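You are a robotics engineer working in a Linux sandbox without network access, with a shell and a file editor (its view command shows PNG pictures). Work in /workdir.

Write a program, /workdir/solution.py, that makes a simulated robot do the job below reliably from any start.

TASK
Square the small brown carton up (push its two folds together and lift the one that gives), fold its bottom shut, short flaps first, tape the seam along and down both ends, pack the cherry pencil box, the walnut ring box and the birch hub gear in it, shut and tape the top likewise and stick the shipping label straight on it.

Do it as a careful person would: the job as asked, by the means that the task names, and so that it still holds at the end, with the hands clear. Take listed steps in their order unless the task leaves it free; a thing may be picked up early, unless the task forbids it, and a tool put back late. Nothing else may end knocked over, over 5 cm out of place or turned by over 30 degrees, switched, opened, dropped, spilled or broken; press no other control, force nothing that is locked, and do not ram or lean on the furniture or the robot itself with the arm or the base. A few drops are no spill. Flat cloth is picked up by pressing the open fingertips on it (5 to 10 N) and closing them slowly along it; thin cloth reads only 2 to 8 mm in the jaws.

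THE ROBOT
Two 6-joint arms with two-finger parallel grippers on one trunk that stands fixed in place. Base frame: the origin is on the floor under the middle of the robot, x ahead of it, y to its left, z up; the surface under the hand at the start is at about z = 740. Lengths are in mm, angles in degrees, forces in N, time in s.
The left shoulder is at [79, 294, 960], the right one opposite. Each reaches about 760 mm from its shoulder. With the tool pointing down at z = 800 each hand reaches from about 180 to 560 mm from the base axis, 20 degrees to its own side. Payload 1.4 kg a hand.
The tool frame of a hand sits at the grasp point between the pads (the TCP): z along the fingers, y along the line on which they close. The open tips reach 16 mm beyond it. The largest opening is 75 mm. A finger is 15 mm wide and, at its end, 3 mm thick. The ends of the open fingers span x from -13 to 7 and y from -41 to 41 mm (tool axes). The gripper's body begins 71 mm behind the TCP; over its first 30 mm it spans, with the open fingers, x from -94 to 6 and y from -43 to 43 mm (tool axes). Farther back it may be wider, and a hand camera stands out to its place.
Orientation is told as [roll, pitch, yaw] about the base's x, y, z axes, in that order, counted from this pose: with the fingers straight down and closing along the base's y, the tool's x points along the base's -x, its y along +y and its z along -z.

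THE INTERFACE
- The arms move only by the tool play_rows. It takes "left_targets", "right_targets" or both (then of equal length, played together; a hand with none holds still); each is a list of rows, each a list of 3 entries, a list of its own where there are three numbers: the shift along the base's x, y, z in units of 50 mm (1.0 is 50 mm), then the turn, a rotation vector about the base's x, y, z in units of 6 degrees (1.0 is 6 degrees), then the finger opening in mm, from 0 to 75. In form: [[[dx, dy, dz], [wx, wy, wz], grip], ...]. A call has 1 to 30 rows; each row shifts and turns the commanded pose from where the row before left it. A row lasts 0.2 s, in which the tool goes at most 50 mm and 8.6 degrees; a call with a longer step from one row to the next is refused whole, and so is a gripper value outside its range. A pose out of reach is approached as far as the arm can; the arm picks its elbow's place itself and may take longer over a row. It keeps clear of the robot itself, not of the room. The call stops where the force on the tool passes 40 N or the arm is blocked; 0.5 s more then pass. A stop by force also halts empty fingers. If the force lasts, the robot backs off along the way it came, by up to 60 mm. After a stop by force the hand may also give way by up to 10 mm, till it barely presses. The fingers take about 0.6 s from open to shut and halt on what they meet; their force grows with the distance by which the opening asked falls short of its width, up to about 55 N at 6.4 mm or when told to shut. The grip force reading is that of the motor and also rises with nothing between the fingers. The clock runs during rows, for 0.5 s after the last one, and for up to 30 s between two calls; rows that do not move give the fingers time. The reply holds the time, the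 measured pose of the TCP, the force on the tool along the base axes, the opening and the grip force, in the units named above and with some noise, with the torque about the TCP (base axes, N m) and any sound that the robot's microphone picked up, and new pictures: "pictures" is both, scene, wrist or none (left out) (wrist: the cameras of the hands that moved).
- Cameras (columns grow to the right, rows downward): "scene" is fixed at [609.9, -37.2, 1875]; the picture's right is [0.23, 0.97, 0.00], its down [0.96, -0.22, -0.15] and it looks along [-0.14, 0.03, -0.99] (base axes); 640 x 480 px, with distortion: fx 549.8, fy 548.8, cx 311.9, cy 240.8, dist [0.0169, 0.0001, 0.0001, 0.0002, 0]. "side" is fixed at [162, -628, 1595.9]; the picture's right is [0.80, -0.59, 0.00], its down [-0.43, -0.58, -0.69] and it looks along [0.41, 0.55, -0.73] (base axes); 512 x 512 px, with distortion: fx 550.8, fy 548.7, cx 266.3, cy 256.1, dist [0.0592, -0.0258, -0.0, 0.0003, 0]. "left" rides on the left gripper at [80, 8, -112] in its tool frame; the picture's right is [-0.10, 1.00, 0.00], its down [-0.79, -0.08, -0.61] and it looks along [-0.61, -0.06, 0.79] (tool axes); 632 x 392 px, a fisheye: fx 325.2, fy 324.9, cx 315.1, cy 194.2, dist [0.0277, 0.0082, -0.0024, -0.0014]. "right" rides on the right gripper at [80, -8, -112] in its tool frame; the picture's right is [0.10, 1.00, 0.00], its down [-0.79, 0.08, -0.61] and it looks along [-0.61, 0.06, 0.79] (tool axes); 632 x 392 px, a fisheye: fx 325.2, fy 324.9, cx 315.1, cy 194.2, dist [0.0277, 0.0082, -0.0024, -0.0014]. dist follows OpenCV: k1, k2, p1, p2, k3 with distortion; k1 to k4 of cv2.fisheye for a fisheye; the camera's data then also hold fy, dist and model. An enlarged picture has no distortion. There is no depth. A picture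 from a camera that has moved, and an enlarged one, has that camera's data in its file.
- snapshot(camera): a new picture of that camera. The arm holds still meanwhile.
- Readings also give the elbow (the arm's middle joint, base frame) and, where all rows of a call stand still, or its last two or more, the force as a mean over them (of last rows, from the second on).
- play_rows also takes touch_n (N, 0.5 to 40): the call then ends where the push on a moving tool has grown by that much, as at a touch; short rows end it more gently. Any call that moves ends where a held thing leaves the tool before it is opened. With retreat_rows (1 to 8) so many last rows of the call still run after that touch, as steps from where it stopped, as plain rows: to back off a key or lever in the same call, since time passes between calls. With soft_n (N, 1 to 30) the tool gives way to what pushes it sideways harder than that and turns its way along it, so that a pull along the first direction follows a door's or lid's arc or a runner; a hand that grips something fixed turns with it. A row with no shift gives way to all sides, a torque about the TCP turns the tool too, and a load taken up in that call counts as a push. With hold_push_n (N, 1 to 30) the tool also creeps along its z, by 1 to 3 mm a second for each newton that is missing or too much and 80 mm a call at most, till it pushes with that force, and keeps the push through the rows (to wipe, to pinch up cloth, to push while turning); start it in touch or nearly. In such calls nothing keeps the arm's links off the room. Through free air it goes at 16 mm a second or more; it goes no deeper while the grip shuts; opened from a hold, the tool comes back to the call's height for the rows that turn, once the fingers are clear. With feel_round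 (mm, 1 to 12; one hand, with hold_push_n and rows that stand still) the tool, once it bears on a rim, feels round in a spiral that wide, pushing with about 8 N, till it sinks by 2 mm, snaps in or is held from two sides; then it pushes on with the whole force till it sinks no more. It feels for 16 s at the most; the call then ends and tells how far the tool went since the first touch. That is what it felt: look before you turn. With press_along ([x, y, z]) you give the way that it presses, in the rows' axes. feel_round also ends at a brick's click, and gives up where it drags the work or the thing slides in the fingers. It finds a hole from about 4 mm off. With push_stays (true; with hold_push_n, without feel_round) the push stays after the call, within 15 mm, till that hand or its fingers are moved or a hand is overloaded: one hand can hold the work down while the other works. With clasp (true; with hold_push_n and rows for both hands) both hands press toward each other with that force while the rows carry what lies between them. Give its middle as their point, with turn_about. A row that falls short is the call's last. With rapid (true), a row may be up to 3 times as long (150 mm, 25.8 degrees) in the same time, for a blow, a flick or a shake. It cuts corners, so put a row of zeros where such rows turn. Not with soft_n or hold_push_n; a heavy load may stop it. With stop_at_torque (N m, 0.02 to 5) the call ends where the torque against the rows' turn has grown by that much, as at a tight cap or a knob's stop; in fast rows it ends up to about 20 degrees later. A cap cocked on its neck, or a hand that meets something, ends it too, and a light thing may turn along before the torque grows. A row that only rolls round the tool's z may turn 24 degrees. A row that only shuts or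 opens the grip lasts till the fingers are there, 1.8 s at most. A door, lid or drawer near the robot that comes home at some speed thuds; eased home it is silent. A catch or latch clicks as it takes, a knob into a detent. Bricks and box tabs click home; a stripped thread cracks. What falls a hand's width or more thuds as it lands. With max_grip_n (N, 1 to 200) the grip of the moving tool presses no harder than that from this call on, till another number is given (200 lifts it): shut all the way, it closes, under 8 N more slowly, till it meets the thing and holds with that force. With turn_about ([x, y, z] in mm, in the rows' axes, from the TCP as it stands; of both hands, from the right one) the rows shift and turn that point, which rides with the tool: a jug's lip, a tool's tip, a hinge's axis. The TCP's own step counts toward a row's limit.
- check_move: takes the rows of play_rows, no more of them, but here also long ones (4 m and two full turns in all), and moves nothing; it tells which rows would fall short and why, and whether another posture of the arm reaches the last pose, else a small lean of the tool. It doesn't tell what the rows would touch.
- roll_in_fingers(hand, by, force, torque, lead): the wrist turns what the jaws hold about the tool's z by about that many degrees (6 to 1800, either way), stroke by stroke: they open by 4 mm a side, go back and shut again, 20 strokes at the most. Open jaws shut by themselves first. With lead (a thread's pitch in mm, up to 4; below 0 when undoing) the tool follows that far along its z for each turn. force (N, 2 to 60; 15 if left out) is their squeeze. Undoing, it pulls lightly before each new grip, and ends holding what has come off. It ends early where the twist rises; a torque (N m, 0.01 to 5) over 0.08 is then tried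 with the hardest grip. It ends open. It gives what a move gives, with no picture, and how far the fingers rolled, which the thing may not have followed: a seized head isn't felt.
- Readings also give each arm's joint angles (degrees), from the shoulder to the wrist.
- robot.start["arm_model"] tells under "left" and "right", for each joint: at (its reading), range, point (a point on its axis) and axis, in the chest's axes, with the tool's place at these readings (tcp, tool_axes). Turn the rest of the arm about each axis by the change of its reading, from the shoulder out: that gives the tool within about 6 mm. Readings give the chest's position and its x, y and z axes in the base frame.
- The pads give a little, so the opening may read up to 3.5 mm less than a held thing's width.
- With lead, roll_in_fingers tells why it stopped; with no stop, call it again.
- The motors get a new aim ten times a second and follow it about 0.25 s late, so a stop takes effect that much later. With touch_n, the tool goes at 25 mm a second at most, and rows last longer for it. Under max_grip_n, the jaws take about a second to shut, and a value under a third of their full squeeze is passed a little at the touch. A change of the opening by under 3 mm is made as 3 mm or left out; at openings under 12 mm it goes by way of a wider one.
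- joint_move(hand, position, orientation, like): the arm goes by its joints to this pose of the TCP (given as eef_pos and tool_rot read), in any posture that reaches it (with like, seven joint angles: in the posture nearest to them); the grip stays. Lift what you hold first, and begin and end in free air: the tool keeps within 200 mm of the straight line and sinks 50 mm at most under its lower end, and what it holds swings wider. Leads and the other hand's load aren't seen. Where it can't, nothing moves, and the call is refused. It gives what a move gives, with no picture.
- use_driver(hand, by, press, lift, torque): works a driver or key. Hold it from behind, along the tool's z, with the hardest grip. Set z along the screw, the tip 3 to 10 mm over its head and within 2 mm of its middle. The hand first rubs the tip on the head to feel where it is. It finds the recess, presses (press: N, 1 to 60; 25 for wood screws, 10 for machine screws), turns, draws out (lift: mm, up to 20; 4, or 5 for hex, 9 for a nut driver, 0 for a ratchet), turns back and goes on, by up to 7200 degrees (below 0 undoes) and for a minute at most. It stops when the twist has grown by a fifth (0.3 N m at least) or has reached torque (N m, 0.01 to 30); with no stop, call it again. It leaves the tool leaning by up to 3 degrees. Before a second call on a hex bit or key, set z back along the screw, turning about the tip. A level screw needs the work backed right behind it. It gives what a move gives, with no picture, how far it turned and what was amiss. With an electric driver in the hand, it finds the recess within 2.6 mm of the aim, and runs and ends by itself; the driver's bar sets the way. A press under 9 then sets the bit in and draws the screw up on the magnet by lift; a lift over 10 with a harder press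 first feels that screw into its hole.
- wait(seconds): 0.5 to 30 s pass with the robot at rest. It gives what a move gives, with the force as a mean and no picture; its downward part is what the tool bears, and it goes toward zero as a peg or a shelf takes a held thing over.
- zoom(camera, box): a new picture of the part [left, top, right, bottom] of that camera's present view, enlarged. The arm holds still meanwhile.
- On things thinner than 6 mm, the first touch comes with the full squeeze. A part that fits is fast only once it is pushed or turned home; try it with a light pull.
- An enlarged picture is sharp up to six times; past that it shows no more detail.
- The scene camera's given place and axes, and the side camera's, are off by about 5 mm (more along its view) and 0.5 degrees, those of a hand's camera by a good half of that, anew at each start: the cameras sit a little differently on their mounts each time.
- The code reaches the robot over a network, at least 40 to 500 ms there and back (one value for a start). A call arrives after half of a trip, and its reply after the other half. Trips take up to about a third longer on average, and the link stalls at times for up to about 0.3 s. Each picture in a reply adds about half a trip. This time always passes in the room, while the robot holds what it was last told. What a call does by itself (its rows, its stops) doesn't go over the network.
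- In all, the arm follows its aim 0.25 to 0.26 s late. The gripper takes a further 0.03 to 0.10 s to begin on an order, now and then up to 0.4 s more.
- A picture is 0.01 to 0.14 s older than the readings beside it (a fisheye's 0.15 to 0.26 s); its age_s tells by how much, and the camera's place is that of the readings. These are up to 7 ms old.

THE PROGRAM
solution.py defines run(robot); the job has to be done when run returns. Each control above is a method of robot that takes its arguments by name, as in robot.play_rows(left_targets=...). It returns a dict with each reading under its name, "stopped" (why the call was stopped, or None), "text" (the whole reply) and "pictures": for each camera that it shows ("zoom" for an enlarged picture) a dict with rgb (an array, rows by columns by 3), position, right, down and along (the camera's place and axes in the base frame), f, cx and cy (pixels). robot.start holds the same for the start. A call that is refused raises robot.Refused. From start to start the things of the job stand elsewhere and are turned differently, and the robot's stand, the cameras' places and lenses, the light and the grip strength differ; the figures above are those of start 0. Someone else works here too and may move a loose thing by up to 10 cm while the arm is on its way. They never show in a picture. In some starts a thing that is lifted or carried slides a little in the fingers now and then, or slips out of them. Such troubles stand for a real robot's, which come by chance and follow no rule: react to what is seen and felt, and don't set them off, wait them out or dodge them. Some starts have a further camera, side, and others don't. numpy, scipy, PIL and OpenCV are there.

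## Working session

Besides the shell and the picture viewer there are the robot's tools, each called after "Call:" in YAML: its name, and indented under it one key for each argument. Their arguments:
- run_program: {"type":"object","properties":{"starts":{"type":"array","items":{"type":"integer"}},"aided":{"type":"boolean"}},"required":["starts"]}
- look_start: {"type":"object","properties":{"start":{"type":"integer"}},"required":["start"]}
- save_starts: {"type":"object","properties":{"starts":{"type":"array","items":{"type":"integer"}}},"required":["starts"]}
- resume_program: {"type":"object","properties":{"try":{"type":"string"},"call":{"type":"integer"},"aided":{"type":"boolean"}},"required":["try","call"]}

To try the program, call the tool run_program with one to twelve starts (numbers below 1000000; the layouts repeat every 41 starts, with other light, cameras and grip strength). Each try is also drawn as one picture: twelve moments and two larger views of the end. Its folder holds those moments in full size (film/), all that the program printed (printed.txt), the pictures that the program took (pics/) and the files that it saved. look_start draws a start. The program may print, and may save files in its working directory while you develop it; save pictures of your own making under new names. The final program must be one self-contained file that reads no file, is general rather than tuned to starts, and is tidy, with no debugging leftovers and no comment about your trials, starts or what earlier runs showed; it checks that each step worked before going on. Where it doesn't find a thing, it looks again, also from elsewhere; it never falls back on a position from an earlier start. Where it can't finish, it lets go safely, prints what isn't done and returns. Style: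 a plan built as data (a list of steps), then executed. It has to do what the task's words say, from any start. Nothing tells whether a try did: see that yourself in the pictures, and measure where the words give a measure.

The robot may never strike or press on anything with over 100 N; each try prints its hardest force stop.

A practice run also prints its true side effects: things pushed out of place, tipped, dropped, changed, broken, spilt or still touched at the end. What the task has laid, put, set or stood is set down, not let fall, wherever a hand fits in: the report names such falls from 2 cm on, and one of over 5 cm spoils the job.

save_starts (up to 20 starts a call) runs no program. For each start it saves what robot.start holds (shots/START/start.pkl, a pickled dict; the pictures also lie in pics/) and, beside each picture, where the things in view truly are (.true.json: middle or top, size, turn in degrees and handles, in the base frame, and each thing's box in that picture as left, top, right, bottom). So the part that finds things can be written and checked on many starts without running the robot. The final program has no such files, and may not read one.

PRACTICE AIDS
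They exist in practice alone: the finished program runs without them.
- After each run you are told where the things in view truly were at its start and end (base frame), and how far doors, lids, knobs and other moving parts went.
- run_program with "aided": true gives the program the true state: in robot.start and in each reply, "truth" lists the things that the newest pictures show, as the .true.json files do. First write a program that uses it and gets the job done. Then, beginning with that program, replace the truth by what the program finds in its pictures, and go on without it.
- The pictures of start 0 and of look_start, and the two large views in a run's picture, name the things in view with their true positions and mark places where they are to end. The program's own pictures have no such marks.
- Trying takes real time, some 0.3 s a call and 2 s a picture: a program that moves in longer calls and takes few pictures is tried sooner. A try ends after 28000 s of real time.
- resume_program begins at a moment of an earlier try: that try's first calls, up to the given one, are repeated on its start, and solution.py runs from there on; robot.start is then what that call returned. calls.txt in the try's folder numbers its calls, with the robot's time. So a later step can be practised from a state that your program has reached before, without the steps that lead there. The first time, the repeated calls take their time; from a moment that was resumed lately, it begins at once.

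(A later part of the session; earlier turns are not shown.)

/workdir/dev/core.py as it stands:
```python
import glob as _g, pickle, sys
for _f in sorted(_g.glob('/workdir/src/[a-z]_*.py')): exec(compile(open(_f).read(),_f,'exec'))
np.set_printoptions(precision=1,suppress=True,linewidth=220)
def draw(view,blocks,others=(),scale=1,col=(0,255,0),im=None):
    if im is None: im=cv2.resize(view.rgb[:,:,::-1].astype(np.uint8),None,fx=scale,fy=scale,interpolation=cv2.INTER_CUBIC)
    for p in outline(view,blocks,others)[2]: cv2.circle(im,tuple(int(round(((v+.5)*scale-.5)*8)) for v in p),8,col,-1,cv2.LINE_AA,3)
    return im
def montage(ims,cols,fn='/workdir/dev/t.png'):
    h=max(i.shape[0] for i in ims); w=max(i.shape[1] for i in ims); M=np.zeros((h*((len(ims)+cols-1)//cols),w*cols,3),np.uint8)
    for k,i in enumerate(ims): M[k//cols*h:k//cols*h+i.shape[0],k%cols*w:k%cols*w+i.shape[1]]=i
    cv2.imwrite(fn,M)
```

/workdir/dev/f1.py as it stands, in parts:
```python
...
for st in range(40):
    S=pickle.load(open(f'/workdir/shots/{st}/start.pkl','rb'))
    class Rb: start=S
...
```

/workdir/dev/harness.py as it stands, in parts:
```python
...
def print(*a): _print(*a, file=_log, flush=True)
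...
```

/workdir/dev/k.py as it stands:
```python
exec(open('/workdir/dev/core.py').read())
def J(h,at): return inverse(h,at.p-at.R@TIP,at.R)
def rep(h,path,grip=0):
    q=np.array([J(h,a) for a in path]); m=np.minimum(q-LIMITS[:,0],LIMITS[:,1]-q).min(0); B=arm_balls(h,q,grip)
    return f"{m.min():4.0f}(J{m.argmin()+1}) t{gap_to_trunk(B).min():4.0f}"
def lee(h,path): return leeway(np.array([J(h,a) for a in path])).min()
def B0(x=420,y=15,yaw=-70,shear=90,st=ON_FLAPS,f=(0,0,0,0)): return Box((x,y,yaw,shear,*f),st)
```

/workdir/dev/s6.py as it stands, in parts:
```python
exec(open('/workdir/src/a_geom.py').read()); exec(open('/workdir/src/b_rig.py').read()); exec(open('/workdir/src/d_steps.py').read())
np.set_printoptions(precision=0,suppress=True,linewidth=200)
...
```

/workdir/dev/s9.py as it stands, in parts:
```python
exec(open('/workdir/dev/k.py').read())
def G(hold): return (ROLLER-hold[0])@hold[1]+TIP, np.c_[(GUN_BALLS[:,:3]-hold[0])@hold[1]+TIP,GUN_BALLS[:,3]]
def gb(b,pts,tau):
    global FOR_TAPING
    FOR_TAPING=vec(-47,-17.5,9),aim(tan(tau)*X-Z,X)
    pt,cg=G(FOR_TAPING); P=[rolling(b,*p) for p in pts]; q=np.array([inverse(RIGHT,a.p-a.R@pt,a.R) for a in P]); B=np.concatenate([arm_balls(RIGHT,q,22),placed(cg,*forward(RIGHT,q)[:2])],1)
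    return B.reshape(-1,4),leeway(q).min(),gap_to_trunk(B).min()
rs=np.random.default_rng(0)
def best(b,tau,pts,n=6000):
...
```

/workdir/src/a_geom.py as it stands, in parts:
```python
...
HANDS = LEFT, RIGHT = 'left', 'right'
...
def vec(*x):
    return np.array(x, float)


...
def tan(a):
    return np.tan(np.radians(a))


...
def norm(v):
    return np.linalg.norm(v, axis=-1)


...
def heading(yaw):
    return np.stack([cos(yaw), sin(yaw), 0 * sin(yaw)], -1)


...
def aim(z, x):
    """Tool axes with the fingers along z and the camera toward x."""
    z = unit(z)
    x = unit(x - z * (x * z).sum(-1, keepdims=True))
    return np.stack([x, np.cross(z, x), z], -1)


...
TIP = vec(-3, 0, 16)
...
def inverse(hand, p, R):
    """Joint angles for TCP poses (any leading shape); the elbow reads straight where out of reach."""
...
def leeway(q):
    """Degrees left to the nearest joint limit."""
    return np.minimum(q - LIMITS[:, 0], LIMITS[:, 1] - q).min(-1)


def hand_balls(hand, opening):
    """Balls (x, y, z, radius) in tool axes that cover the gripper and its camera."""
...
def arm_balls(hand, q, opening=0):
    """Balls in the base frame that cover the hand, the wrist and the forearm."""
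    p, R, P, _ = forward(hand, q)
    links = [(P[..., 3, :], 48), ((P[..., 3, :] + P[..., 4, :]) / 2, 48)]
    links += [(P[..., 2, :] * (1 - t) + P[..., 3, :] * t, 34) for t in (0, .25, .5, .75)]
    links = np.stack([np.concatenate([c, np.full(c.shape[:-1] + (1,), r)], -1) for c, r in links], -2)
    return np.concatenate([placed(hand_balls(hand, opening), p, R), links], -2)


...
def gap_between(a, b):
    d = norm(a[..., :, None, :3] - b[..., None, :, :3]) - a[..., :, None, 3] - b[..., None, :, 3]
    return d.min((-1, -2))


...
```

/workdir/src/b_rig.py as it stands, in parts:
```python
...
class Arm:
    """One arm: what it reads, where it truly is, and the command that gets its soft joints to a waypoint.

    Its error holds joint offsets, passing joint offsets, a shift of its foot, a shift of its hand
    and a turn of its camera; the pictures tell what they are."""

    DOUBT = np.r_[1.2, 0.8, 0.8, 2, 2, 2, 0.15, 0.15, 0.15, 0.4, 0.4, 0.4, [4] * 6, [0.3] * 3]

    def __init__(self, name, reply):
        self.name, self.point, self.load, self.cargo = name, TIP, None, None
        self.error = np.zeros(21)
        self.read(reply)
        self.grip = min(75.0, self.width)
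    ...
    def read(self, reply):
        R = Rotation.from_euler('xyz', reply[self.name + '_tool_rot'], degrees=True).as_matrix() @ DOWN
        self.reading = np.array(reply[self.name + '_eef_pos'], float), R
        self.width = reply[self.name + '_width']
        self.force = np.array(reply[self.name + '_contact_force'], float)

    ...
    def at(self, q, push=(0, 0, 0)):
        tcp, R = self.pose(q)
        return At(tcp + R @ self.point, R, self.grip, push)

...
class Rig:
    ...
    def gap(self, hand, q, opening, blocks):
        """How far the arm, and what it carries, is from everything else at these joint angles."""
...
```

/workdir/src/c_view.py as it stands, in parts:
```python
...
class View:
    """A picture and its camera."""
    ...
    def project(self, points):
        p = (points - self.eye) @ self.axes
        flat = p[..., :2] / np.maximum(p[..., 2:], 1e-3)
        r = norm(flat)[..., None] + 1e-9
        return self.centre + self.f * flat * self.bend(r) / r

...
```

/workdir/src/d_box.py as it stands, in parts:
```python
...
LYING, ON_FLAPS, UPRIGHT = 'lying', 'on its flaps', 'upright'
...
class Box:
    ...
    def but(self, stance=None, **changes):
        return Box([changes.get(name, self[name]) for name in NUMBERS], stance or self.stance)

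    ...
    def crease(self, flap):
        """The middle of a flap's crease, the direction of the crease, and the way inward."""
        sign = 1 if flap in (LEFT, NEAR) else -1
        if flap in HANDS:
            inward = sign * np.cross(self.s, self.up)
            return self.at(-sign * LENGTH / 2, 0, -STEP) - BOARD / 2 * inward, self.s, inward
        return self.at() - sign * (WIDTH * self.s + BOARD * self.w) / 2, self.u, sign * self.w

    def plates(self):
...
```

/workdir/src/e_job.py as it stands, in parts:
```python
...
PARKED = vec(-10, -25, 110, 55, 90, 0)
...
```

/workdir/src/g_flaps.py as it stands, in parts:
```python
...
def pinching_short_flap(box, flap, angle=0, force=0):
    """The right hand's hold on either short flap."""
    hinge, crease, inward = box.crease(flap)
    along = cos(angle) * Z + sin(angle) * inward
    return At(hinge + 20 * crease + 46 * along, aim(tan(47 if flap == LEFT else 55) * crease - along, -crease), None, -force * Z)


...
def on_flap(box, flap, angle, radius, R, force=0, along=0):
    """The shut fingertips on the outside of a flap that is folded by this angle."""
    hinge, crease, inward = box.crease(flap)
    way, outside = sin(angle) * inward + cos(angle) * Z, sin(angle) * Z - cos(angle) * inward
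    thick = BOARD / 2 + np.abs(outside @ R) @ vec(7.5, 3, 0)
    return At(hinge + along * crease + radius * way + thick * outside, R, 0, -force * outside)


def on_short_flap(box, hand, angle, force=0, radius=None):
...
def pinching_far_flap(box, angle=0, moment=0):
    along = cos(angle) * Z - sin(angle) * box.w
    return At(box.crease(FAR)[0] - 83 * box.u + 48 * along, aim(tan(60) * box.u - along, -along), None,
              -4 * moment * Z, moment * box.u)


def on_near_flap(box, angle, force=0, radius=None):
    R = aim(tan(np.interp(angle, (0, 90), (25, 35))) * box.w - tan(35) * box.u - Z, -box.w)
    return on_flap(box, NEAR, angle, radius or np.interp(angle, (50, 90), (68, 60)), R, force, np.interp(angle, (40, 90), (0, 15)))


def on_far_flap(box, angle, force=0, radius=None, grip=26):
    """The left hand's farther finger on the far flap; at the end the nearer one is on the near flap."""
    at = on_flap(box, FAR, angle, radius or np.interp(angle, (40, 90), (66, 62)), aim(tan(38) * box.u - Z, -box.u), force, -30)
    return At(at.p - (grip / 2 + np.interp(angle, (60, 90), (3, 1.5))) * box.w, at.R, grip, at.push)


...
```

```bash
cd /workdir
cat > dev/s10.py <<'E'
exec(open('/workdir/dev/s9.py').read().split('END=')[0])
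END=[(-100,13,30),(-120,9,50),(-125,0,56),(-125,-52,56),(-128,-55,32)]
def rl(b,pts,tau):
    RB,l,t=gb(b,pts,tau); return f"{l:3.0f}/{t:3.0f}"
for yaw in (-55,-48,-40):
 for x,y in ((410,-10),(430,-30),(450,-10),(450,-50),(430,-70),(430,20),(470,-30)):
  for st in (ON_FLAPS,UPRIGHT):
    b=B0(x,y,yaw,90,st)
    o=[rep(RIGHT,[pinching_short_flap(b,f,a) for a in (0,30,58)]) for f in (RIGHT,LEFT)]
    o+=[rep(h,[on_short_flap(b,h,a) for a in ((0,30,60,90,120,156) if h==LEFT else (0,30,60,92))]) for h in HANDS]
    o+=[rep(LEFT,[pinching_far_flap(b,a) for a in (0,20,44)]),rep(RIGHT,[on_near_flap(b,a) for a in (-14,30,60,93)]),rep(LEFT,[on_far_flap(b,a) for a in (0,45,90)])]
    o+=[rl(b,[(165,-52,0),(125,-52,0),(125,10,0),(0,14,0)],15)]
    print(yaw,x,y,st[:2],'|'.join(o),best(b,15,END,3000))
E
python3 dev/s10.py
```

```text
-55 410 -10 on   47(J5) t 131|  50(J5) t 124|  40(J4) t 131|  10(J6) t 141|  24(J3) t  68|  33(J4) t 135|  47(J4) t 136| 56/128 gap   15 hold [-95.  52.  36. -24.  -6.] lee 26 trunk 32
-55 410 -10 up   39(J4) t 100|  47(J4) t  78|  54(J3) t 122|  10(J6) t 142|  17(J3) t  60|  50(J4) t 137|  58(J3) t 138| 45/119 gap   41 hold [-57.  63.  55. -44.   3.] lee 26 trunk 23
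-55 430 -30 on   47(J3) t 130|  46(J5) t 137|  40(J4) t 133|   6(J6) t 143|  30(J3) t  85|  29(J4) t 137|  45(J4) t 140| 58/129 gap    9 hold [-95.  52.  37. -24.  -5.] lee 29 trunk 56
-55 430 -30 up   37(J4) t 108|  46(J5) t  94|  56(J4) t 135|   6(J6) t 144|  23(J3) t  83|  45(J4) t 138|  61(J4) t 142| 49/121 gap   37 hold [-75.  68.  54. -45. -13.] lee 29 trunk 44
-55 450 -10 on   51(J5) t 138|  47(J5) t 140|  41(J4) t 133|   9(J6) t 147|  31(J3) t  87|  29(J4) t 140|  43(J4) t 141| 61/131 gap    4 hold [-95.  68.  33. -10.  24.] lee 31 trunk 48
-55 450 -10 up   41(J4) t 123|  47(J5) t 111|  58(J4) t 135|   9(J6) t 148|  24(J3) t  85|  45(J4) t 141|  59(J4) t 143| 55/131 gap   30 hold [-70.  68.  55. -42. -19.] lee 31 trunk 40
-55 450 -50 on   47(J3) t 131|  42(J5) t 138|  39(J4) t 136|   3(J6) t 146|  36(J3) t 102|  25(J4) t 139|  42(J4) t 144| 55/129 gap   14 hold [-95.  64.  46. -45. 120.] lee 32 trunk 81
-55 450 -50 up   36(J4) t 119|  42(J5) t 111|  54(J4) t 138|   3(J6) t 147|  30(J3) t 101|  41(J4) t 140|  59(J4) t 146| 53/124 gap   33 hold [-77.  66.  43. -39. -34.] lee 32 trunk 57
-55 430 -70 on   40(J3) t 120|  41(J5) t 134|  38(J4) t 137|  -0(J6) t 143|  36(J3) t 102|  24(J4) t 136|  44(J4) t 143| 52/127 gap   25 hold [-91.  68.  46. -44. 110.] lee 30 trunk 83
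-55 430 -70 up   32(J4) t 104|  41(J5) t  94|  54(J4) t 138|  -0(J6) t 144|  30(J3) t 100|  40(J4) t 138|  60(J4) t 145| 47/115 gap   40 hold [-67.  68.  48. -45.  34.] lee 30 trunk 44
-55 430 20 on   46(J5) t 138|  52(J5) t 139|  42(J4) t 130|  14(J6) t 145|  24(J3) t  67|  34(J4) t 138|  45(J4) t 137| 62/131 gap    6 hold [-95.  59.  45. -32. -16.] lee 28 trunk 14
-55 430 20 up   44(J4) t 113|  50(J4) t  94|  53(J3) t 126|  14(J6) t 146|  17(J3) t  59|  50(J4) t 140|  58(J3) t 139| 51/131 gap   32 hold [-87.  68.  53. -42. -21.] lee 28 trunk 4
-55 470 -30 on   54(J3) t 139|  44(J5) t 141|  40(J4) t 136|   4(J4) t 151|  37(J3) t 104|  25(J4) t 142|  40(J4) t 145| 58/132 gap    0 hold [-90.  58.  34. -13.   4.] lee 34 trunk 74
-55 470 -30 up   40(J4) t 134|  44(J5) t 128|  54(J4) t 138|   5(J6) t 151|  31(J3) t 103|  41(J4) t 143|  57(J4) t 147| 58/132 gap   24 hold [-66.  68.  47. -26.  14.] lee 34 trunk 68
-48 410 -10 on   45(J3) t 128|  42(J5) t 129|  37(J4) t 131|   2(J6) t 145|  25(J3) t  69|  25(J4) t 138|  50(J4) t 136| 54/129 gap   33 hold [-91.  68.  41. -44. 115.] lee 31 trunk 31
-48 410 -10 up   35(J4) t  98|  42(J5) t  78|  54(J4) t 104|   2(J6) t 146|  17(J3) t  62|  41(J4) t 139|  57(J3) t 121| 51/121 gap   57 hold [-41.  68.  25. -45. 120.] lee 31 trunk 26
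-48 430 -30 on   45(J3) t 128|  39(J5) t 137|  37(J4) t 134|  -2(J6) t 148|  30(J3) t  86|  20(J4) t 140|  48(J4) t 139| 51/129 gap   36 hold [-85.  68.  44. -45. 117.] lee 34 trunk 58
-48 430 -30 up   33(J4) t 108|  39(J5) t  94|  53(J4) t 123|  -2(J6) t 148|  24(J3) t  84|  36(J4) t 142|  64(J4) t 140| 51/123 gap   53 hold [-43.  68.  45. -45.  22.] lee 34 trunk 39
-48 450 -10 on   52(J3) t 139|  40(J5) t 140|  38(J4) t 134|  -1(J4) t 153|  30(J3) t  86|  20(J4) t 143|  47(J4) t 140| 54/131 gap   18 hold [-93.  67.  43. -39. -43.] lee 36 trunk 59
-48 450 -10 up   37(J4) t 122|  40(J5) t 111|  55(J4) t 135|   0(J6) t 152|  24(J3) t  85|  36(J4) t 145|  63(J4) t 142| 54/132 gap   43 hold [-31.  68.  51. -43.  11.] lee 36 trunk 50
-48 450 -50 on   45(J3) t 129|  36(J5) t 137|  35(J4) t 138|  -6(J6) t 152|  36(J3) t 104|  16(J4) t 143|  46(J4) t 143| 49/130 gap   37 hold [-80.  68.  42. -45. 119.] lee 37 trunk 79
-48 450 -50 up   33(J4) t 118|  36(J5) t 111|  52(J4) t 139|  -6(J6) t 151|  31(J3) t 102|  31(J4) t 144|  62(J4) t 145| 49/127 gap   51 hold [-50.  68.  46. -44.  14.] lee 37 trunk 50
-48 430 -70 on   38(J3) t 116|  34(J5) t 133|  34(J4) t 138|  -8(J6) t 147|  37(J3) t 105|  15(J4) t 140|  47(J4) t 143| 46/128 gap   43 hold [-64.  68.  42. -45. 120.] lee 34 trunk 60
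-48 430 -70 up   29(J4) t 104|  34(J5) t  94|  50(J4) t 123|  -8(J6) t 148|  31(J3) t 101|  31(J4) t 141|  63(J4) t 140| 46/118 gap   58 hold [-22.  68.  48. -45.  -4.] lee 34 trunk 39
-48 430 20 on   54(J3) t 139|  44(J5) t 141|  39(J4) t 131|   5(J6) t 150|  23(J3) t  66|  26(J4) t 141|  48(J4) t 136| 58/131 gap   22 hold [-94.  68.  48. -45. 120.] lee 33 trunk 27
-48 430 20 up   40(J4) t 112|  44(J5) t  94|  53(J3) t 123|   5(J6) t 150|  16(J3) t  57|  41(J4) t 143|  56(J3) t 138| 58/132 gap   44 hold [-62.  68.  47. -44.  18.] lee 33 trunk 22
-48 470 -30 on   52(J4) t 140|  37(J5) t 140|  37(J4) t 137| -12(J4) t 157|  37(J3) t 104|  15(J4) t 146|  44(J4) t 144| 51/132 gap   24 hold [-95.  68.  31. -37. 120.] lee 39 trunk 86
-48 470 -30 up   37(J4) t 134|  37(J5) t 129|  53(J4) t 139|  -3(J6) t 156|  31(J3) t 103|  31(J4) t 147|  60(J4) t 146| 51/133 gap   40 hold [-69.  68.  54. -41.   7.] lee 39 trunk 64
-40 410 -10 on   43(J3) t 125|  35(J5) t 135|  32(J4) t 133|  -7(J6) t 151|  27(J3) t  76|  15(J4) t 142|  52(J4) t 135| 47/129 gap   55 hold [ 25.  68.  27. -45.  43.] lee 36 trunk 31
-40 410 -10 up   31(J4) t  99|  35(J5) t  81|  49(J4) t  86|  -7(J6) t 151|  20(J3) t  69|  30(J4) t 144|  56(J3) t 104| 47/124 gap   68 hold [-10.  68.  15. -45.  46.] lee 36 trunk 31
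-40 430 -30 on   43(J3) t 125|  31(J5) t 135|  31(J4) t 136| -11(J6) t 155|  33(J3) t  93|  10(J4) t 145|  50(J4) t 138| 44/130 gap   59 hold [-28.  68.  22. -44.  58.] lee 39 trunk 44
-40 430 -30 up   31(J4) t 109|  31(J5) t  98|  48(J4) t 104| -11(J6) t 154|  26(J3) t  87|  26(J4) t 146|  64(J3) t 122| 44/128 gap   72 hold [-15.  68.  34. -45.  14.] lee 34 trunk 36
-40 450 -10 on   50(J3) t 137|  32(J5) t 138|  34(J4) t 136| -23(J4) t 162|  32(J3) t  91|   8(J4) t 149|  50(J4) t 139| 47/132 gap   43 hold [-65.  68.  37. -45. 120.] lee 42 trunk 63
-40 450 -10 up   35(J4) t 124|  32(J5) t 115|  50(J4) t 123|  -9(J6) t 159|  26(J3) t  89|  25(J4) t 150|  65(J3) t 141| 47/133 gap   59 hold [-41.  68.  30. -45.  42.] lee 36 trunk 45
-40 450 -50 on   44(J3) t 127|  29(J5) t 135|  30(J4) t 140| -24(J4) t 160|  39(J3) t 111|   4(J4) t 148|  48(J4) t 142| 42/131 gap   56 hold [ 35.  61.  30. -45. 114.] lee 43 trunk 61
-40 450 -50 up   31(J4) t 120|  29(J5) t 115|  46(J4) t 123| -15(J6) t 157|  33(J3) t 104|  20(J4) t 149|  64(J4) t 141| 42/132 gap   71 hold [-22.  68.  13. -45. 116.] lee 31 trunk 45
-40 430 -70 on   37(J3) t 113|  28(J5) t 132|  28(J4) t 141| -17(J6) t 154|  40(J3) t 114|   5(J4) t 144|  49(J4) t 142| 39/129 gap   71 hold [ 10.  65.  23. -45. 118.] lee 40 trunk 46
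-40 430 -70 up   27(J4) t 105|  28(J5) t  98|  44(J4) t 104| -17(J6) t 153|  35(J3) t  96|  21(J4) t 146|  65(J4) t 122| 39/123 gap   75 hold [-15.  67.  29. -45.  21.] lee 30 trunk 36
-40 430 20 on   52(J4) t 139|  36(J5) t 140|  35(J4) t 132| -13(J4) t 157|  25(J3) t  69|  14(J4) t 146|  51(J4) t 135| 50/132 gap   42 hold [  1.  68.  27. -45.  73.] lee 39 trunk 35
-40 430 20 up   36(J4) t 113|  36(J5) t  98|  52(J4) t 104|  -4(J6) t 156|  17(J3) t  62|  30(J4) t 147|  55(J3) t 122| 50/133 gap   59 hold [-30.  63.  18. -41. 120.] lee 39 trunk 31
-40 470 -30 on   50(J4) t 138|  30(J5) t 138|  32(J4) t 139| -30(J4) t 171|  38(J3) t 109|   3(J4) t 152|  47(J4) t 143| 44/134 gap   45 hold [-50.  61.  26. -45.  71.] lee 45 trunk 77
-40 470 -30 up   35(J4) t 136|  30(J5) t 133|  48(J4) t 140| -12(J6) t 163|  32(J3) t 107|  19(J4) t 153|  63(J4) t 145| 44/135 gap   59 hold [-30.  68.  43. -43.  13.] lee 33 trunk 57
```

```bash
cd /workdir && cut -c1-230 runs/048_start22/log.txt | head -60; cat dev/x.sh; cut -c1-200 runs/050_start22/log.txt | head -40
```

```text
[66] fit True [397.7  -2.5 -96.3  92.7   1.4   0.4   0.8  -4. ] d=[ 0.1  0.1  0.  -0.1] cnt=[[244, 227], [92, 64]] |s|=2.8 err [-4.6  0.4  0.5] -0.3 tips [0.3 0.1 0. ] [1.  5.2 4.8]
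    C [326.0, 2.0, 866.0] yaw -96.0 tilt 90 bbf=-4 fbf=1 lbf=2 rbf=1 btf=1 ftf=0 rtf=1 bw=87 lw=93 rw=93
[68] pinch t=124.2
    r p=[ 405.4 -113.9  959.5] e=[-0.1  0.4  0.5] er=[0.3 0.1 0.2] F=[2.9 2.6 0.7] w=2.5 q=[ 41  -2 124  12 125  29]
    C [335.0, -21.0, 875.0] yaw -62.0 tilt 91 bbf=-4 fbf=1 lbf=1 rbf=-6 btf=1 ftf=0 rtf=1 bw=95 lw=85 rw=85
    C [340.0, -7.0, 872.0] yaw -52.0 tilt 86 bbf=-10 fbf=7 lbf=1 rbf=49 btf=1 ftf=-7 rtf=1 bw=101 lw=79 rw=79
[79] fit True [401.4   9.1 -58.9  82.2   1.7  21.7   1.   -6. ] d=[-18.6  -5.9  11.1 -10.5] cnt=[[222, 217], [75, 70]] |s|=4.3 err [-4.8 -0.4  0.5] 0.1 tips [0.2 0.3 0. ] [-2.8 -0.4 -4.6]
    C [336.0, -21.0, 866.0] yaw -59.0 tilt 90 bbf=-6 fbf=1 lbf=1 rbf=21 btf=1 ftf=1 ltf=-1 bw=98 lw=82 rw=82
[81] pinch t=146.4
    r p=[362.2 112.6 956.8] e=[-0.7  1.3 -2.2] er=[0.1 0.4 0.1] F=[ 0.4  0.7 -0.7] w=2.5 q=[ 60  25  87  26 115  28]
    C [339.0, -24.0, 869.0] yaw -65.0 tilt 86 bbf=-6 fbf=2 lbf=53 rbf=21 btf=1 ftf=-3 ltf=-1 bw=91 lw=89 rw=89
[91] fit True [395.7  10.1 -60.2  83.6  24.   24.3  -0.5  -6.3] d=[-5.7  0.9 -1.3  1.4] cnt=[[258, 251], [136, 122], [121, 114]] |s|=2.4 err [-4.5 -0.5  0.5] 0.8 tips [-1.9  0.7 -2.3] [-0.7  2.8  0.4]
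    C [330.0, -20.0, 866.0] yaw -61.0 tilt 90 bbf=-6 fbf=-0 lbf=23 rbf=21 btf=1 ltf=-1 rtf=1 bw=96 lw=84 rw=84
[93] 92 t=172.6
    l p=[366.3  47.4 913. ] e=[ 1.1 -2.4 -4. ] er=[ 0.3  0.2 -0.3] F=[-0.4 -1.7  4.2] w=0.0 q=[ 38   3 118  26  80 -28]
    r p=[417.6 -33.4 915.9] e=[ 5.2  2.3 -1.4] er=[ 0.5 -1.   0.6] F=[1.  1.1 4.9] w=0.0 q=[ 29  28  85  54  56 -84]
    C [325.0, -25.0, 866.0] yaw -63.0 tilt 90 bbf=-6 fbf=-2 lbf=100 rbf=98 ftf=3 ltf=-1 rtf=1 bw=92 lw=88 rw=88
[95] 156 t=175.7
    l p=[350.9  78.6 858.9] e=[-2.8  2.3 -1.1] er=[0.3 0.9 0.2] F=[-1.5  0.3  0.5] w=0.0 q=[ 39  16 110  39  87 -28]
    r p=[413.9 -34.2 915.4] e=[ 1.5  1.5 -1.9] er=[-0.1 -0.4  0.6] F=[3.7 2.5 2.8] w=0.0 q=[ 29  28  85  54  56 -84]
    C [323.0, -25.0, 866.0] yaw -63.0 tilt 90 bbf=-6 fbf=-1 lbf=166 rbf=100 btf=-1 ltf=-1 rtf=1 bw=90 lw=90 rw=90
[101] fit True [384.6  10.3 -62.4  89.1  87.8  90.3  -1.8  -5.8] d=[-11.1   0.2  -2.1   5.5] cnt=[[242, 227], [150, 130]] |s|=3.4 err [-4.7  1.8  0.5] 0.6 tips [ 0.6 -2.   1.6] [ 0.  -0.1 -0. ]
    C [321.0, -26.0, 866.0] yaw -63.0 tilt 90 bbf=-6 fbf=-1 lbf=90 rbf=99 btf=-1 ftf=3 rtf=1 bw=90 lw=90 rw=90
[103] pinch t=189.9
    l p=[417.7 119.8 964.3] e=[-0.9 -0.7 -0.5] er=[-0.1  0.4 -0.4] F=[4.  1.  1.3] w=2.8 q=[  9  -2 125  13  44 -30]
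[104] far t=193.4
    l p=[383.4 101.7 952.2] e=[-1.5 -1.1  0.7] er=[-0.2  0.5 -0.5] F=[-0.5  2.3  4.7] w=2.8 q=[ 33 -20 158 -26  83 -51]
    r p=[410.2 -37.8 915.8] e=[-2.3 -2.  -1.5] er=[-0.1  1.   0.1] F=[3.5 1.1 1.7] w=0.0 q=[ 29  28  85  54  56 -84]
    C [323.0, -28.0, 866.0] yaw -63.0 tilt 90 bbf=44 fbf=-1 lbf=90 rbf=99 ftf=1 ltf=-1 rtf=1 bw=89 lw=91 rw=91
[109] fit True [386.7  10.5 -62.2  89.4  87.6  85.6  -1.5  44.8] d=[2.1 0.3 0.2 0.3] cnt=[[211, 192], [146, 99]] |s|=3.5 err [-6.3  2.5  0.5] -0.2 tips [-0.6  0.2 -0.1] [-1.6 -1.4 -0.8]
    C [325.0, -27.0, 866.0] yaw -62.0 tilt 90 bbf=44 fbf=-1 lbf=90 rbf=86 btf=1 ftf=-0 ltf=-1 bw=90 lw=90 rw=90
[111] near 25 t=205.5
    l p=[391.5 105.  956.6] e=[6.6 2.3 5.1] er=[ 0.2 -2.   1.4] F=[3.1 3.5 2.2] w=2.8 q=[ 33 -20 158 -27  83 -51]
    r p=[333.9 -18.9 975.3] e=[-4.2 -4.7 -6.5] er=[-1.1  1.4 -0. ] F=[-9.2 -4.7  1.3] w=0.0 q=[ 32  10 101  40  60  19]
    C [331.0, -30.0, 867.0] yaw -61.0 tilt 90 bbf=45 fbf=26 lbf=90 rbf=86 btf=1 ftf=-0 ltf=-1 bw=89 lw=91 rw=91
[113] near 50 t=207.6
    l p=[388.5 104.7 956.7] e=[3.7 2.  5.2] er=[ 0.3 -1.6  0.8] F=[ 6.7 -2.4 -0.3] w=2.8 q=[ 33 -20 158 -27  83 -51]
    r p=[357.   -4.1 957.2] e=[-4.8 -2.5 -7.4] er=[-1.   1.7  0.1] F=[-3.6 -1.6  5.7] w=0.0 q=[ 32  14 100  33  61  21]
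    C [330.0, -29.0, 866.0] yaw -61.0 tilt 90 bbf=45 fbf=55 lbf=90 rbf=88 btf=0 ftf=1 ltf=-1 bw=89 lw=91 rw=91
[115] near 75 t=209.4
    l p=[388.3 105.6 955.4] e=[3.5 2.8 3.9] er=[ 0.3 -1.2  0.6] F=[ 2.1 -1.2  1.6] w=2.8 q=[ 33 -20 158 -27  83 -51]
    r p=[369.5   4.1 932. ] e=[-6.3 -1.5 -6.7] er=[-0.7  1.8  0.3] F=[-1.2 -2.1  6.5] w=0.0 q=[ 32  17 104  24  62  22]
    C [330.0, -29.0, 866.0] yaw -61.0 tilt 90 bbf=45 fbf=85 lbf=90 rbf=90 btf=0 ftf=1 ltf=-1 bw=89 lw=91 rw=91
[117] near 93 t=211.3
    l p=[387.2 103.6 954.1] e=[2.4 0.9 2.6] er=[ 0.2 -1.   0.2] F=[1.7 3.  1.2] w=2.8 q=[ 33 -20 158 -27  83 -51]
    r p=[373.7   6.8 927.8] e=[-5.4 -0.6  7.8] er=[0.7 2.1 0.4] F=[ 0.4 -5.4 18.3] w=0.0 q=[ 32  18 107  18  62  23]
    C [332.0, -28.0, 866.0] yaw -60.0 tilt 90 bbf=45 fbf=90 lbf=90 rbf=90 btf=2 ftf=-1 ltf=-1 bw=89 lw=91 rw=91
#!/bin/bash
cd /workdir; cat src/[a-z]_*.py dev/harness.py dev/e.py > solution.py; python3 -m py_compile solution.py
[157] pre t=278.4
    r p=[ 463.6 -118.7  867.1] e=[0.4 4.7 2.1] er=[ 1.  -0.2  0.2] F=[-3.  -1.1 -5.2] w=22.0 q=[ 18  -5 124 -14  80  -5]
[ 0.2 -0.8  0.8 -2.3 -0.1  0. ]
   [159] >> ['heard: rip'] None
[159] press t=281.5
    l p=[379.   29.2 925.9] e=[ 2.2 -5.   2.8] er=[-0.9 -0.5  0.3] F=[ 0.2  1.  22.9] w=25.7 q=[ 35   5 115  25  74 -21]
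    r p=[ 461.4 -115.8  865.4] e=[ 7.8 -9.9  0.4] er=[-1.  -1.2 -1.5] F=[ 5.6 -5.9 -5.3] w=22.0 q=[ 21  -6 125 -14  83  -4]
    C [329.0, -31.0, 866.0] yaw -61.0 tilt 90 bbf=90 fbf=90 lbf=90 rbf=90 btf=-1 ltf=-1 bw=89 lw=91 rw=91
   [161] >> ['heard: rip'] None
[161] up1 t=283.6
    l p=[379.   29.3 925.8] e=[ 2.2 -4.9  2.7] er=[-0.9 -0.5  0.3] F=[ 1.   1.8 22.7] w=25.7 q=[ 35   5 115  25  74 -21]
    r p=[ 467.8 -109.7  899.7] e=[14.2 -3.8  7.7] er=[ 0.1 -3.2 -0.5] F=[ 3.4 -4.4 -8.3] w=22.0 q=[ 21  -7 120  -7  83  -4]
    C [329.0, -31.0, 866.0] yaw -61.0 tilt 90 bbf=90 fbf=90 lbf=90 rbf=90 btf=-1 ltf=-1 bw=89 lw=91 rw=91
[163] up2 t=285.5
    l p=[379.3  29.2 925.9] e=[ 2.4 -5.   2.8] er=[-0.9 -0.6  0.4] F=[ 0.8  0.5 20.6] w=25.7 q=[ 35   5 115  25  74 -21]
    r p=[418.7 -40.7 932.8] e=[-34.9  65.2  17.8] er=[9.1 2.4 7.9] F=[ 0.6  0.9 -6.4] w=22.0 q=[ 21  -8 115  -2  83  -4]
    C [330.0, -31.0, 866.0] yaw -61.0 tilt 90 bbf=90 fbf=90 lbf=90 rbf=90 btf=-1 ltf=-1 bw=89 lw=91 rw=91
[165] edge t=287.9
    l p=[379.4  29.2 925.8] e=[ 2.5 -5.   2.7] er=[-1.  -0.6  0.4] F=[ 1.7  1.1 20.8] w=25.7 q=[ 35   5 115  25  74 -21]
    r p=[410.  -57.4 927.3] e=[-36.8  36.3  -3.7] er=[6.  5.6 3.6] F=[0.  0.1 1. ] w=22.0 q=[ 24  -8 112   2  86  -3]
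    C [330.0, -31.0, 866.0] yaw -61.0 tilt 90 bbf=90 fbf=90 lbf=90 rbf=90 btf=-1 ltf=-1 bw=89 lw=91 rw=91
   [167] >> ['heard: snap, rip, rip'] None
[167] top t=291.4
    l p=[379.6  29.4 925.8] e=[ 2.8 -4.8  2.7] er=[-0.9 -0.7  0.4] F=[ 0.7 -0.5 21.2] w=25.7 q=[ 35   5 115  25  74 -21]
    r p=[400.   -8.5 929.7] e=[-7.7 14.2 -0.8] er=[2.4 0.9 1.6] F=[-1.3 -3.5  5. ] w=22.0 q=[ 39  -7 111   2 100   1]
    C [330.0, -31.0, 866.0] yaw -61.0 tilt 90 bbf=90 fbf=90 lbf=91 rbf=90 btf=-1 ltf=-1 bw=89 lw=91 rw=91
```

```bash
cd /workdir && python3 - <<'E'
import re
s=open('src/a_geom.py').read()
s=s.replace('''    """Balls in the base frame that cover the hand, the wrist and the forearm."""''','''    """Balls in the base frame that cover the hand, the wrist, the forearm and the upper arm."""''')
s=s.replace('''for t in (0, .25, .5, .75)]
''','''for t in (0, .25, .5, .75)]
    links += [(P[..., 2, :] * (1 - t) + P[..., 1, :] * t, 36) for t in (.2, .4)]
''')
open('src/a_geom.py','w').write(s)
E
cat > dev/s11.py <<'E'
exec(open('/workdir/dev/s9.py').read().split('END=')[0])
END=[(40,13,0),(-30,13,25),(-104,13,56),(-125,0,56),(-125,-52,56),(-128,-55,32)]
BS=[B0(420+dx,-25+dy,yaw,90,st) for st in (ON_FLAPS,UPRIGHT) for dx,dy,yaw in ((0,0,-46),(20,15,-54),(-20,-15,-54),(20,-15,-38),(-20,15,-38))]
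RB=[gb(b,END,15) for b in BS]; print([(round(r[1]),round(r[2])) for r in RB])
def ev(v):
    G=[]
    for b,r in zip(BS,RB):
        p=b.at()+v[:,:1]*b.u+v[:,1:2]*b.w+3*Z; z=tan(v[:,2:3])*b.u+tan(v[:,3:4])*b.w-Z; R=aim(z,heading(b.yaw+180+v[:,4])); q=inverse(LEFT,p-R@TIP,R)
        G.append(np.minimum(gap_between(arm_balls(LEFT,q,0),r[0]),2*leeway(q)))
    return np.array(G).T
for wmax in (50,60):
  lo,hi=vec(-80,0,-45,-48,-120),vec(20,wmax,50,45,120); v=rs.uniform(lo,hi,(400,5)); g=ev(v)
  for s in (.15,.08,.04,.02):
    v=np.clip(v[np.argsort(-g.min(1))[:10]].repeat(15,0)+rs.normal(size=(150,5))*s*(hi-lo),lo,hi); g=ev(v)
  for k in np.argsort(-g.min(1))[:3]: print(v[k].round(),g[k].round())
def plategap(h,at,b,skip):
    B=arm_balls(h,J(h,at),0); B=np.delete(B,[0,1,2,3],0)
    return min(p.gap(B) for p in b.plates())
for roll in (0,20,35,50):
  for tl in ((28,18,10),(35,22,10)):
    def f(b,angle):
        inward=b.crease(RIGHT)[2]; lean=np.interp(angle,(0,60,90),(25,35,35)); along,tilt=np.interp(angle,(45,90),(0,-15)),np.interp(angle,(0,45,90),tl)
        return on_flap(b,RIGHT,angle,np.interp(angle,(30,90),(68,62)),aim(tan(lean)*inward+tan(tilt)*b.w-Z,-inward-tan(roll)*b.w),0,along)
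    print(roll,tl,[round(lee(RIGHT,[f(b,a) for a in (0,30,60,92)])) for b in BS],[round(plategap(RIGHT,f(BS[0],a),BS[0].but(right=a,left=a),0)) for a in (0,30,60,92)],round(plategap(RIGHT,f(BS[0],92),BS[0].but(right=92,left=90,far=45),0)))
E
python3 dev/s11.py
```

```text
[(34, 21), (30, 24), (26, 20), (43, 20), (36, 18), (34, 23), (30, 25), (26, 20), (31, 21), (36, 18)]
[-80.  50.  43. -20.   8.] [10. 10. 10. 10. 10. 10. 10. 10. 10. 10.]
[-78.  50.  46. -22.  11.] [12.  9. 12. 12. 12. 12. 12. 12. 12. 12.]
[-80.  49.  44. -21.   6.] [9. 9. 9. 9. 9. 9. 9. 9. 9. 9.]
[-77.  53.  43. -24. -15.] [12. 12. 12. 12. 12. 12. 12. 12. 12. 12.]
[-70.  55.  47. -27. -14.] [18. 10. 15. 18. 18. 18. 18. 18. 18. 18.]
[-71.  55.  46. -24.  -6.] [16. 10. 15. 16. 16. 16. 16. 16. 16. 16.]
0 (28, 18, 10) [-3, 8, 5, -20, -9, -3, 8, 5, -15, -9] [18, 26, 21, 1] 1
0 (35, 22, 10) [-2, 9, 6, -15, -8, -2, 9, 6, -15, -8] [15, 24, 17, 1] 1
20 (28, 18, 10) [0, 7, 14, -28, -7, 17, 23, 26, -2, 11] [20, 27, 29, 7] 7
20 (35, 22, 10) [1, 7, 15, -26, -5, 17, 23, 25, -1, 11] [16, 25, 25, 7] 7
35 (28, 18, 10) [-5, 3, 12, -32, -14, 14, 20, 28, -10, 8] [21, 27, 32, 15] 10
35 (35, 22, 10) [-3, 4, 13, -30, -10, 14, 20, 28, -7, 8] [18, 26, 32, 15] 10
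50 (28, 18, 10) [-11, -2, 10, -35, -22, 11, 18, 26, -18, 5] [22, 27, 33, 22] 2
50 (35, 22, 10) [-6, 0, 12, -33, -17, 12, 18, 26, -17, 6] [19, 26, 33, 22] 2
```

```bash
cd /workdir && cat > dev/s11.py <<'E'
exec(open('/workdir/dev/s9.py').read().split('END=')[0])
END=[(40,13,0),(-30,13,25),(-104,13,56),(-125,0,56),(-125,-52,56),(-128,-55,32)]
BS=[B0(415+dx,-20+dy,yaw,90,st) for st in (ON_FLAPS,UPRIGHT) for dx,dy,yaw in ((0,0,-48),(15,15,-55),(-15,-15,-55),(15,-15,-41),(-15,15,-41))]
RB=[gb(b,END,15) for b in BS]; print([(round(r[1]),round(r[2])) for r in RB])
def ev(v):
    G=[]
    for b,r in zip(BS,RB):
        p=b.at()+v[:,:1]*b.u+v[:,1:2]*b.w+3*Z; z=tan(v[:,2:3])*b.u+tan(v[:,3:4])*b.w-Z; R=aim(z,heading(b.yaw+180+v[:,4])); q=inverse(LEFT,p-R@TIP,R)
        B=arm_balls(LEFT,q,0)
        G.append(np.minimum(np.minimum(gap_between(B[:,6:],r[0]),3*gap_between(B[:,:6],r[0])),2*leeway(q)))
    return np.array(G).T
for wmax in (52,62):
  lo,hi=vec(-80,0,-45,-48,-120),vec(20,wmax,50,45,120); v=rs.uniform(lo,hi,(400,5)); g=ev(v)
  for s in (.15,.08,.04,.02):
    v=np.clip(v[np.argsort(-g.min(1))[:10]].repeat(15,0)+rs.normal(size=(150,5))*s*(hi-lo),lo,hi); g=ev(v)
  for k in np.argsort(-g.min(1))[:3]: print(v[k].round(),g[k].round())
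def plategap(h,at,b,skip):
    B=arm_balls(h,J(h,at),0); B=np.delete(B,[0,1,2,3],0)
    return min(p.gap(B) for p in b.plates())
for roll in (20,30):
 for ln in ((25,35,35),(12,22,30),(5,15,25)):
  for tl in ((28,18,10),(35,25,14)):
    def f(b,angle):
        inward=b.crease(RIGHT)[2]; lean=np.interp(angle,(0,60,90),ln); along,tilt=np.interp(angle,(45,90),(0,-15)),np.interp(angle,(0,45,90),tl)
        return on_flap(b,RIGHT,angle,np.interp(angle,(30,90),(68,62)),aim(tan(lean)*inward+tan(tilt)*b.w-Z,-inward-tan(roll)*b.w),0,along)
    print(roll,ln,tl,[round(lee(RIGHT,[f(b,a) for a in (0,30,60,92)])) for b in BS],[round(plategap(RIGHT,f(BS[0],a),BS[0].but(right=a,left=a),0)) for a in (0,30,60,92)],round(plategap(RIGHT,f(BS[0],92),BS[0].but(right=92,left=90,far=45),0)),
      [round(gap_between(arm_balls(RIGHT,J(RIGHT,f(BS[0],min(a,92))),0)[6:],arm_balls(LEFT,J(LEFT,on_short_flap(BS[0],LEFT,a)),0)[6:])) for a in (60,92,120,156)])
E
python3 dev/s11.py
```

```text
[(32, 22), (29, 23), (25, 20), (39, 20), (34, 21), (32, 23), (29, 24), (25, 20), (35, 21), (34, 22)]
[-63.  49.  49. -31. -24.] [8. 5. 8. 8. 8. 8. 8. 8. 8. 8.]
[-76.  34.  46. -32. -17.] [5. 5. 5. 5. 5. 5. 5. 5. 5. 5.]
[-77.  34.  48. -32.  -7.] [5. 5. 5. 5. 5. 5. 5. 5. 5. 5.]
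[-73.  58.  46. -25. -18.] [14.  9. 13. 14. 14. 14. 14. 14. 14. 14.]
[-73.  58.  46. -25. -16.] [16.  8. 14. 16. 16. 16. 16. 16. 16. 16.]
[-69.  56.  48. -23.  -4.] [15.  8. 12. 15. 15. 15. 15. 15. 15. 15.]
20 (25, 35, 35) (28, 18, 10) [4, 11, 16, -16, -2, 20, 27, 28, 7, 15] [20, 27, 29, 7] 7 [60, 46, 42, 52]
20 (25, 35, 35) (35, 25, 14) [12, 19, 23, -2, 7, 21, 30, 27, 10, 16] [16, 24, 21, 1] 1 [59, 45, 42, 51]
20 (12, 22, 30) (28, 18, 10) [10, 14, 19, -3, 5, 25, 30, 33, 14, 21] [17, 25, 28, 8] 8 [34, 37, 33, 43]
20 (12, 22, 30) (35, 25, 14) [17, 22, 26, 5, 12, 26, 35, 32, 16, 22] [13, 22, 25, 1] 1 [35, 36, 33, 43]
20 (5, 15, 25) (28, 18, 10) [14, 17, 22, 3, 10, 29, 32, 36, 20, 25] [16, 24, 28, 9] 9 [19, 28, 24, 34]
20 (5, 15, 25) (35, 25, 14) [20, 24, 28, 11, 17, 29, 37, 35, 19, 24] [13, 21, 26, 2] 2 [21, 27, 24, 35]
30 (25, 35, 35) (28, 18, 10) [2, 9, 14, -23, -5, 19, 25, 30, 4, 13] [21, 27, 32, 12] 12 [66, 51, 48, 56]
30 (25, 35, 35) (35, 25, 14) [10, 17, 21, -5, 5, 26, 32, 36, 12, 20] [17, 25, 26, 6] 6 [64, 50, 47, 55]
30 (12, 22, 30) (28, 18, 10) [8, 13, 18, -6, 3, 23, 28, 33, 12, 19] [18, 26, 28, 12] 12 [36, 41, 38, 47]
30 (12, 22, 30) (35, 25, 14) [15, 20, 25, 3, 11, 30, 35, 40, 19, 26] [14, 23, 27, 6] 6 [34, 40, 37, 46]
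30 (5, 15, 25) (28, 18, 10) [12, 15, 21, 1, 8, 27, 31, 36, 18, 24] [17, 25, 28, 13] 13 [21, 30, 29, 38]
30 (5, 15, 25) (35, 25, 14) [19, 23, 27, 9, 15, 34, 38, 42, 25, 31] [14, 22, 26, 6] 6 [19, 29, 28, 37]
```

```bash
cd /workdir && cat > dev/s12.py <<'E'
exec(open('/workdir/dev/s11.py').read().split('for wmax')[0])
def parts(v):
    v=np.array([v],float); o=[]
    for b,r in zip(BS,RB):
        p=b.at()+v[:,:1]*b.u+v[:,1:2]*b.w+3*Z; z=tan(v[:,2:3])*b.u+tan(v[:,3:4])*b.w-Z; R=aim(z,heading(b.yaw+180+v[:,4])); q=inverse(LEFT,p-R@TIP,R)
        B=arm_balls(LEFT,q,0); o.append((gap_between(B[:,:6],r[0])[0],gap_between(B[:,6:30],r[0])[0],gap_between(B[:,30:],r[0])[0],leeway(q)[0],(B[0,6:30,2]-B[0,6:30,3]).min()-b.at()[2]))
    o=np.array(o).round().astype(int); print(v[0],'fing',o[0,0],'hand',o[:,1].min(),'low',o[0,4],'arm',o[:,2],'lee',o[:,3])
for v in ((-50,60,35,-45,0),(-50,60,35,-45,60),(-50,60,35,-45,110),(-70,60,45,-45,0),(-70,60,45,-45,-40),(-85,60,45,-45,0),(-85,60,45,-38,0),(-85,60,45,-45,110),(-30,60,25,-45,0),(-85,60,55,-50,0),(-85,60,35,-50,0),(-85,60,35,-55,0),(-60,60,30,-55,30)): parts(v)
E
python3 dev/s12.py
```

```text
[(32, 22), (29, 23), (25, 20), (39, 20), (34, 21), (32, 23), (29, 24), (25, 20), (35, 21), (34, 22)]
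[-50.  60.  35. -45.   0.] fing 32 hand 62 low 28 arm [-17 -43 -36  23   3  -2 -28 -19  35  29] lee [24  0 14 37 38 37 16 28 39 38]
[-50.  60.  35. -45.  60.] fing 32 hand 40 low 13 arm [-11 -33 -30  28   8  -5 -34 -26  36  30] lee [24  0 14 38 38 37 15 27 38 38]
[-50.  60.  35. -45. 110.] fing 33 hand 37 low -14 arm [ -7 -42 -30  33  11   2 -28 -18  42  34] lee [29  8 19 38 37 37 20 32 38 37]
[-70.  60.  45. -45.   0.] fing 36 hand 52 low 21 arm [  4 -33 -13  41  16  23  -9  11  54  43] lee [35 23 34 38 36 35 33 34 38 36]
[-70.  60.  45. -45. -40.] fing 33 hand 34 low -10 arm [ 18 -29  -5  49  25  37   1  22  63  50] lee [35 27 34 39 38 35 33 34 39 38]
[-85.  60.  45. -45.   0.] fing 29 hand 51 low 21 arm [  9 -31  -5  46  21  28  -4  16  59  47] lee [34 22 33 37 36 34 33 33 37 36]
[-85.  60.  45. -38.   0.] fing 28 hand 44 low 20 arm [ 22 -23   0  53  29  40   6  27  66  53] lee [39 35 38 44 42 39 37 38 44 42]
[-85.  60.  45. -45. 110.] fing 30 hand 21 low -18 arm [ 10 -28  -7  48  22  24   0   9  58  46] lee [34 25 33 36 35 34 34 33 36 35]
[-30.  60.  25. -45.   0.] fing 27 hand 35 low 30 arm [-29 -46 -28  13   6 -27 -42 -44  17  14] lee [  0 -31 -18  14  19  16 -16   5  29  33]
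[-85.  60.  55. -50.   0.] fing 29 hand 53 low 4 arm [ 18 -25   2  53  27  34   3  23  64  50] lee [28 26 27 33 31 28 26 27 33 31]
[-85.  60.  35. -50.   0.] fing 30 hand 60 low 24 arm [-10 -40 -31  31   9   2 -29 -19  42  35] lee [16 -8  6 32 31 29  7 19 34 34]
[-85.  60.  35. -55.   0.] fing 31 hand 65 low 19 arm [-12 -27 -36  31  12  -7 -37 -33  37  31] lee [  6 -26  -6  23  23  19  -8   7  30  30]
[-60.  60.  30. -55.  30.] fing 37 hand 43 low 13 arm [-17 -31 -12  25  18 -15 -42 -28  28  24] lee [ -5 -40 -26  13  15   8 -28  -6  25  28]
```

```bash
cd /workdir && cat > dev/s12.py <<'E'
exec(open('/workdir/dev/s9.py').read().split('END=')[0])
def one(b,v,pt,tau=15):
    v=np.array(v,float); RBs,l,t=gb(b,[pt],tau)
    p=b.at(v[0],v[1],3); R=aim(tan(v[2])*b.u+tan(v[3])*b.w-Z,heading(b.yaw+180+v[4])); q=inverse(LEFT,p-R@TIP,R); B=arm_balls(LEFT,q,0)[6:]
    d=norm(B[:,None,:3]-RBs[None,:,:3])-B[:,None,3]-RBs[None,:,3]; i,k=np.unravel_index(d.argmin(),d.shape)
    return f"{d.min():4.0f} L{i+6}-R{k} lee{l:3.0f} t{t:3.0f}"
print(len(hand_balls(LEFT,0)),len(arm_balls(LEFT,PARKED)))
v=(-85,60,45,-38,0)
for x,y,yaw in ((415,-20,-48),(415,-20,-55),(415,-70,-48),(415,-70,-55),(415,-110,-55),(385,-70,-50)):
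    b=B0(x,y,yaw); print(x,y,yaw,*[one(b,v,pt) for pt in ((-104,13,20),(-104,13,50),(-125,-52,50),(-104,13,56),(-125,-52,56),(-125,13,75),(-125,-52,75))],sep=' | ')
for tau in (0,-10,30):
    b=B0(415,-20,-52); print(tau,*[one(b,v,pt,tau) for pt in ((-104,13,20),(-104,13,50),(-125,-52,50),(-104,13,56),(-125,-52,56),(-125,13,75),(-125,-52,75))],sep=' | ')
E
python3 dev/s12.py
```

```text
30 38
415 | -20 | -48 |   50 L8-R51 lee 60 t 23 |   26 L33-R38 lee 37 t 33 |   46 L20-R43 lee 35 t 38 |   35 L33-R38 lee 34 t 35 |   42 L37-R38 lee 32 t 41 |   19 L37-R14 lee 25 t -3 |   51 L29-R45 lee 25 t -3
415 | -20 | -55 |   50 L8-R51 lee 52 t 26 |    0 L33-R38 lee 32 t 38 |   18 L37-R16 lee 30 t 44 |    4 L37-R16 lee 29 t 41 |   16 L37-R15 lee 27 t 42 |  -14 L37-R14 lee 21 t -5 |   49 L37-R14 lee 21 t-10
415 | -70 | -48 |   50 L8-R51 lee 60 t 20 |   42 L34-R38 lee 38 t 27 |   46 L20-R43 lee 35 t 32 |   44 L8-R51 lee 34 t 29 |   47 L20-R43 lee 32 t 35 |   39 L37-R38 lee 25 t 31 |   51 L29-R45 lee 25 t 31
415 | -70 | -55 |   50 L8-R51 lee 55 t 22 |   16 L33-R38 lee 33 t 31 |   46 L20-R43 lee 31 t 36 |   22 L33-R38 lee 30 t 34 |   46 L37-R15 lee 28 t 40 |   10 L37-R14 lee 21 t 30 |   51 L29-R45 lee 21 t 30
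415 | -110 | -55 |   50 L8-R51 lee 59 t 19 |   30 L33-R38 lee 34 t 26 |   46 L20-R43 lee 32 t 31 |   31 L33-R38 lee 30 t 29 |   47 L20-R43 lee 28 t 35 |   34 L37-R38 lee 21 t 41 |   51 L29-R45 lee 21 t 49
385 | -70 | -50 |   50 L8-R51 lee 56 t 20 |   42 L34-R38 lee 32 t 27 |   46 L20-R43 lee 30 t 33 |   44 L8-R51 lee 29 t 30 |   47 L20-R43 lee 27 t 30 |   36 L37-R38 lee 20 t 19 |   51 L29-R45 lee 20 t 20
0 |   50 L8-R51 lee 54 t 23 |   11 L33-R38 lee 46 t 33 |   43 L37-R38 lee 35 t 40 |   23 L33-R38 lee 44 t 35 |   36 L37-R38 lee 33 t 43 |   23 L37-R38 lee 37 t 15 |   51 L29-R45 lee 26 t 15
-10 |   50 L8-R51 lee 38 t 24 |   11 L33-R38 lee 32 t 33 |   43 L37-R38 lee 19 t 41 |   23 L33-R38 lee 31 t 35 |   36 L37-R38 lee 18 t 44 |   23 L37-R38 lee 28 t 33 |   51 L29-R45 lee 16 t 33
30 |   50 L8-R51 lee 53 t 31 |    4 L36-R16 lee 27 t 45 |    8 L37-R16 lee 25 t 48 |   -4 L37-R16 lee 22 t 48 |    7 L37-R15 lee 21 t 26 |  -17 L37-R14 lee 10 t-28 |   48 L37-R14 lee 10 t-42
```

```bash
cd /workdir && cat > dev/lay3.py <<'E'
exec(open('/workdir/dev/k.py').read())
import json
ims=[]
for st in range(40):
    S=pickle.load(open(f'shots/{st}/start.pkl','rb')); v=View(S['pictures']['scene'])
    xs,ys=np.meshgrid(np.arange(820,100,-4.),np.arange(560,-740,-4.),indexing='ij')
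    px=v.project(np.stack([xs,ys,0*xs+745],-1)).astype(np.float32); im=cv2.remap(v.rgb[:,:,::-1].astype(np.uint8),px[...,0],px[...,1],cv2.INTER_LINEAR)
    P=lambda p:(int((560-p[1])/4),int((820-p[0])/4))
    b=B0(405,-60,-49); cv2.polylines(im,[np.array([P(b.at(a,c)) for a,c in ((113,78),(113,-78),(-113,-78),(-113,78))])],True,(0,255,0),1)
    cv2.putText(im,str(st),(3,16),0,.55,(0,0,255),2); ims.append(im)
montage(ims,5)
E
python3 dev/lay3.py
```

```text
(no output)
```

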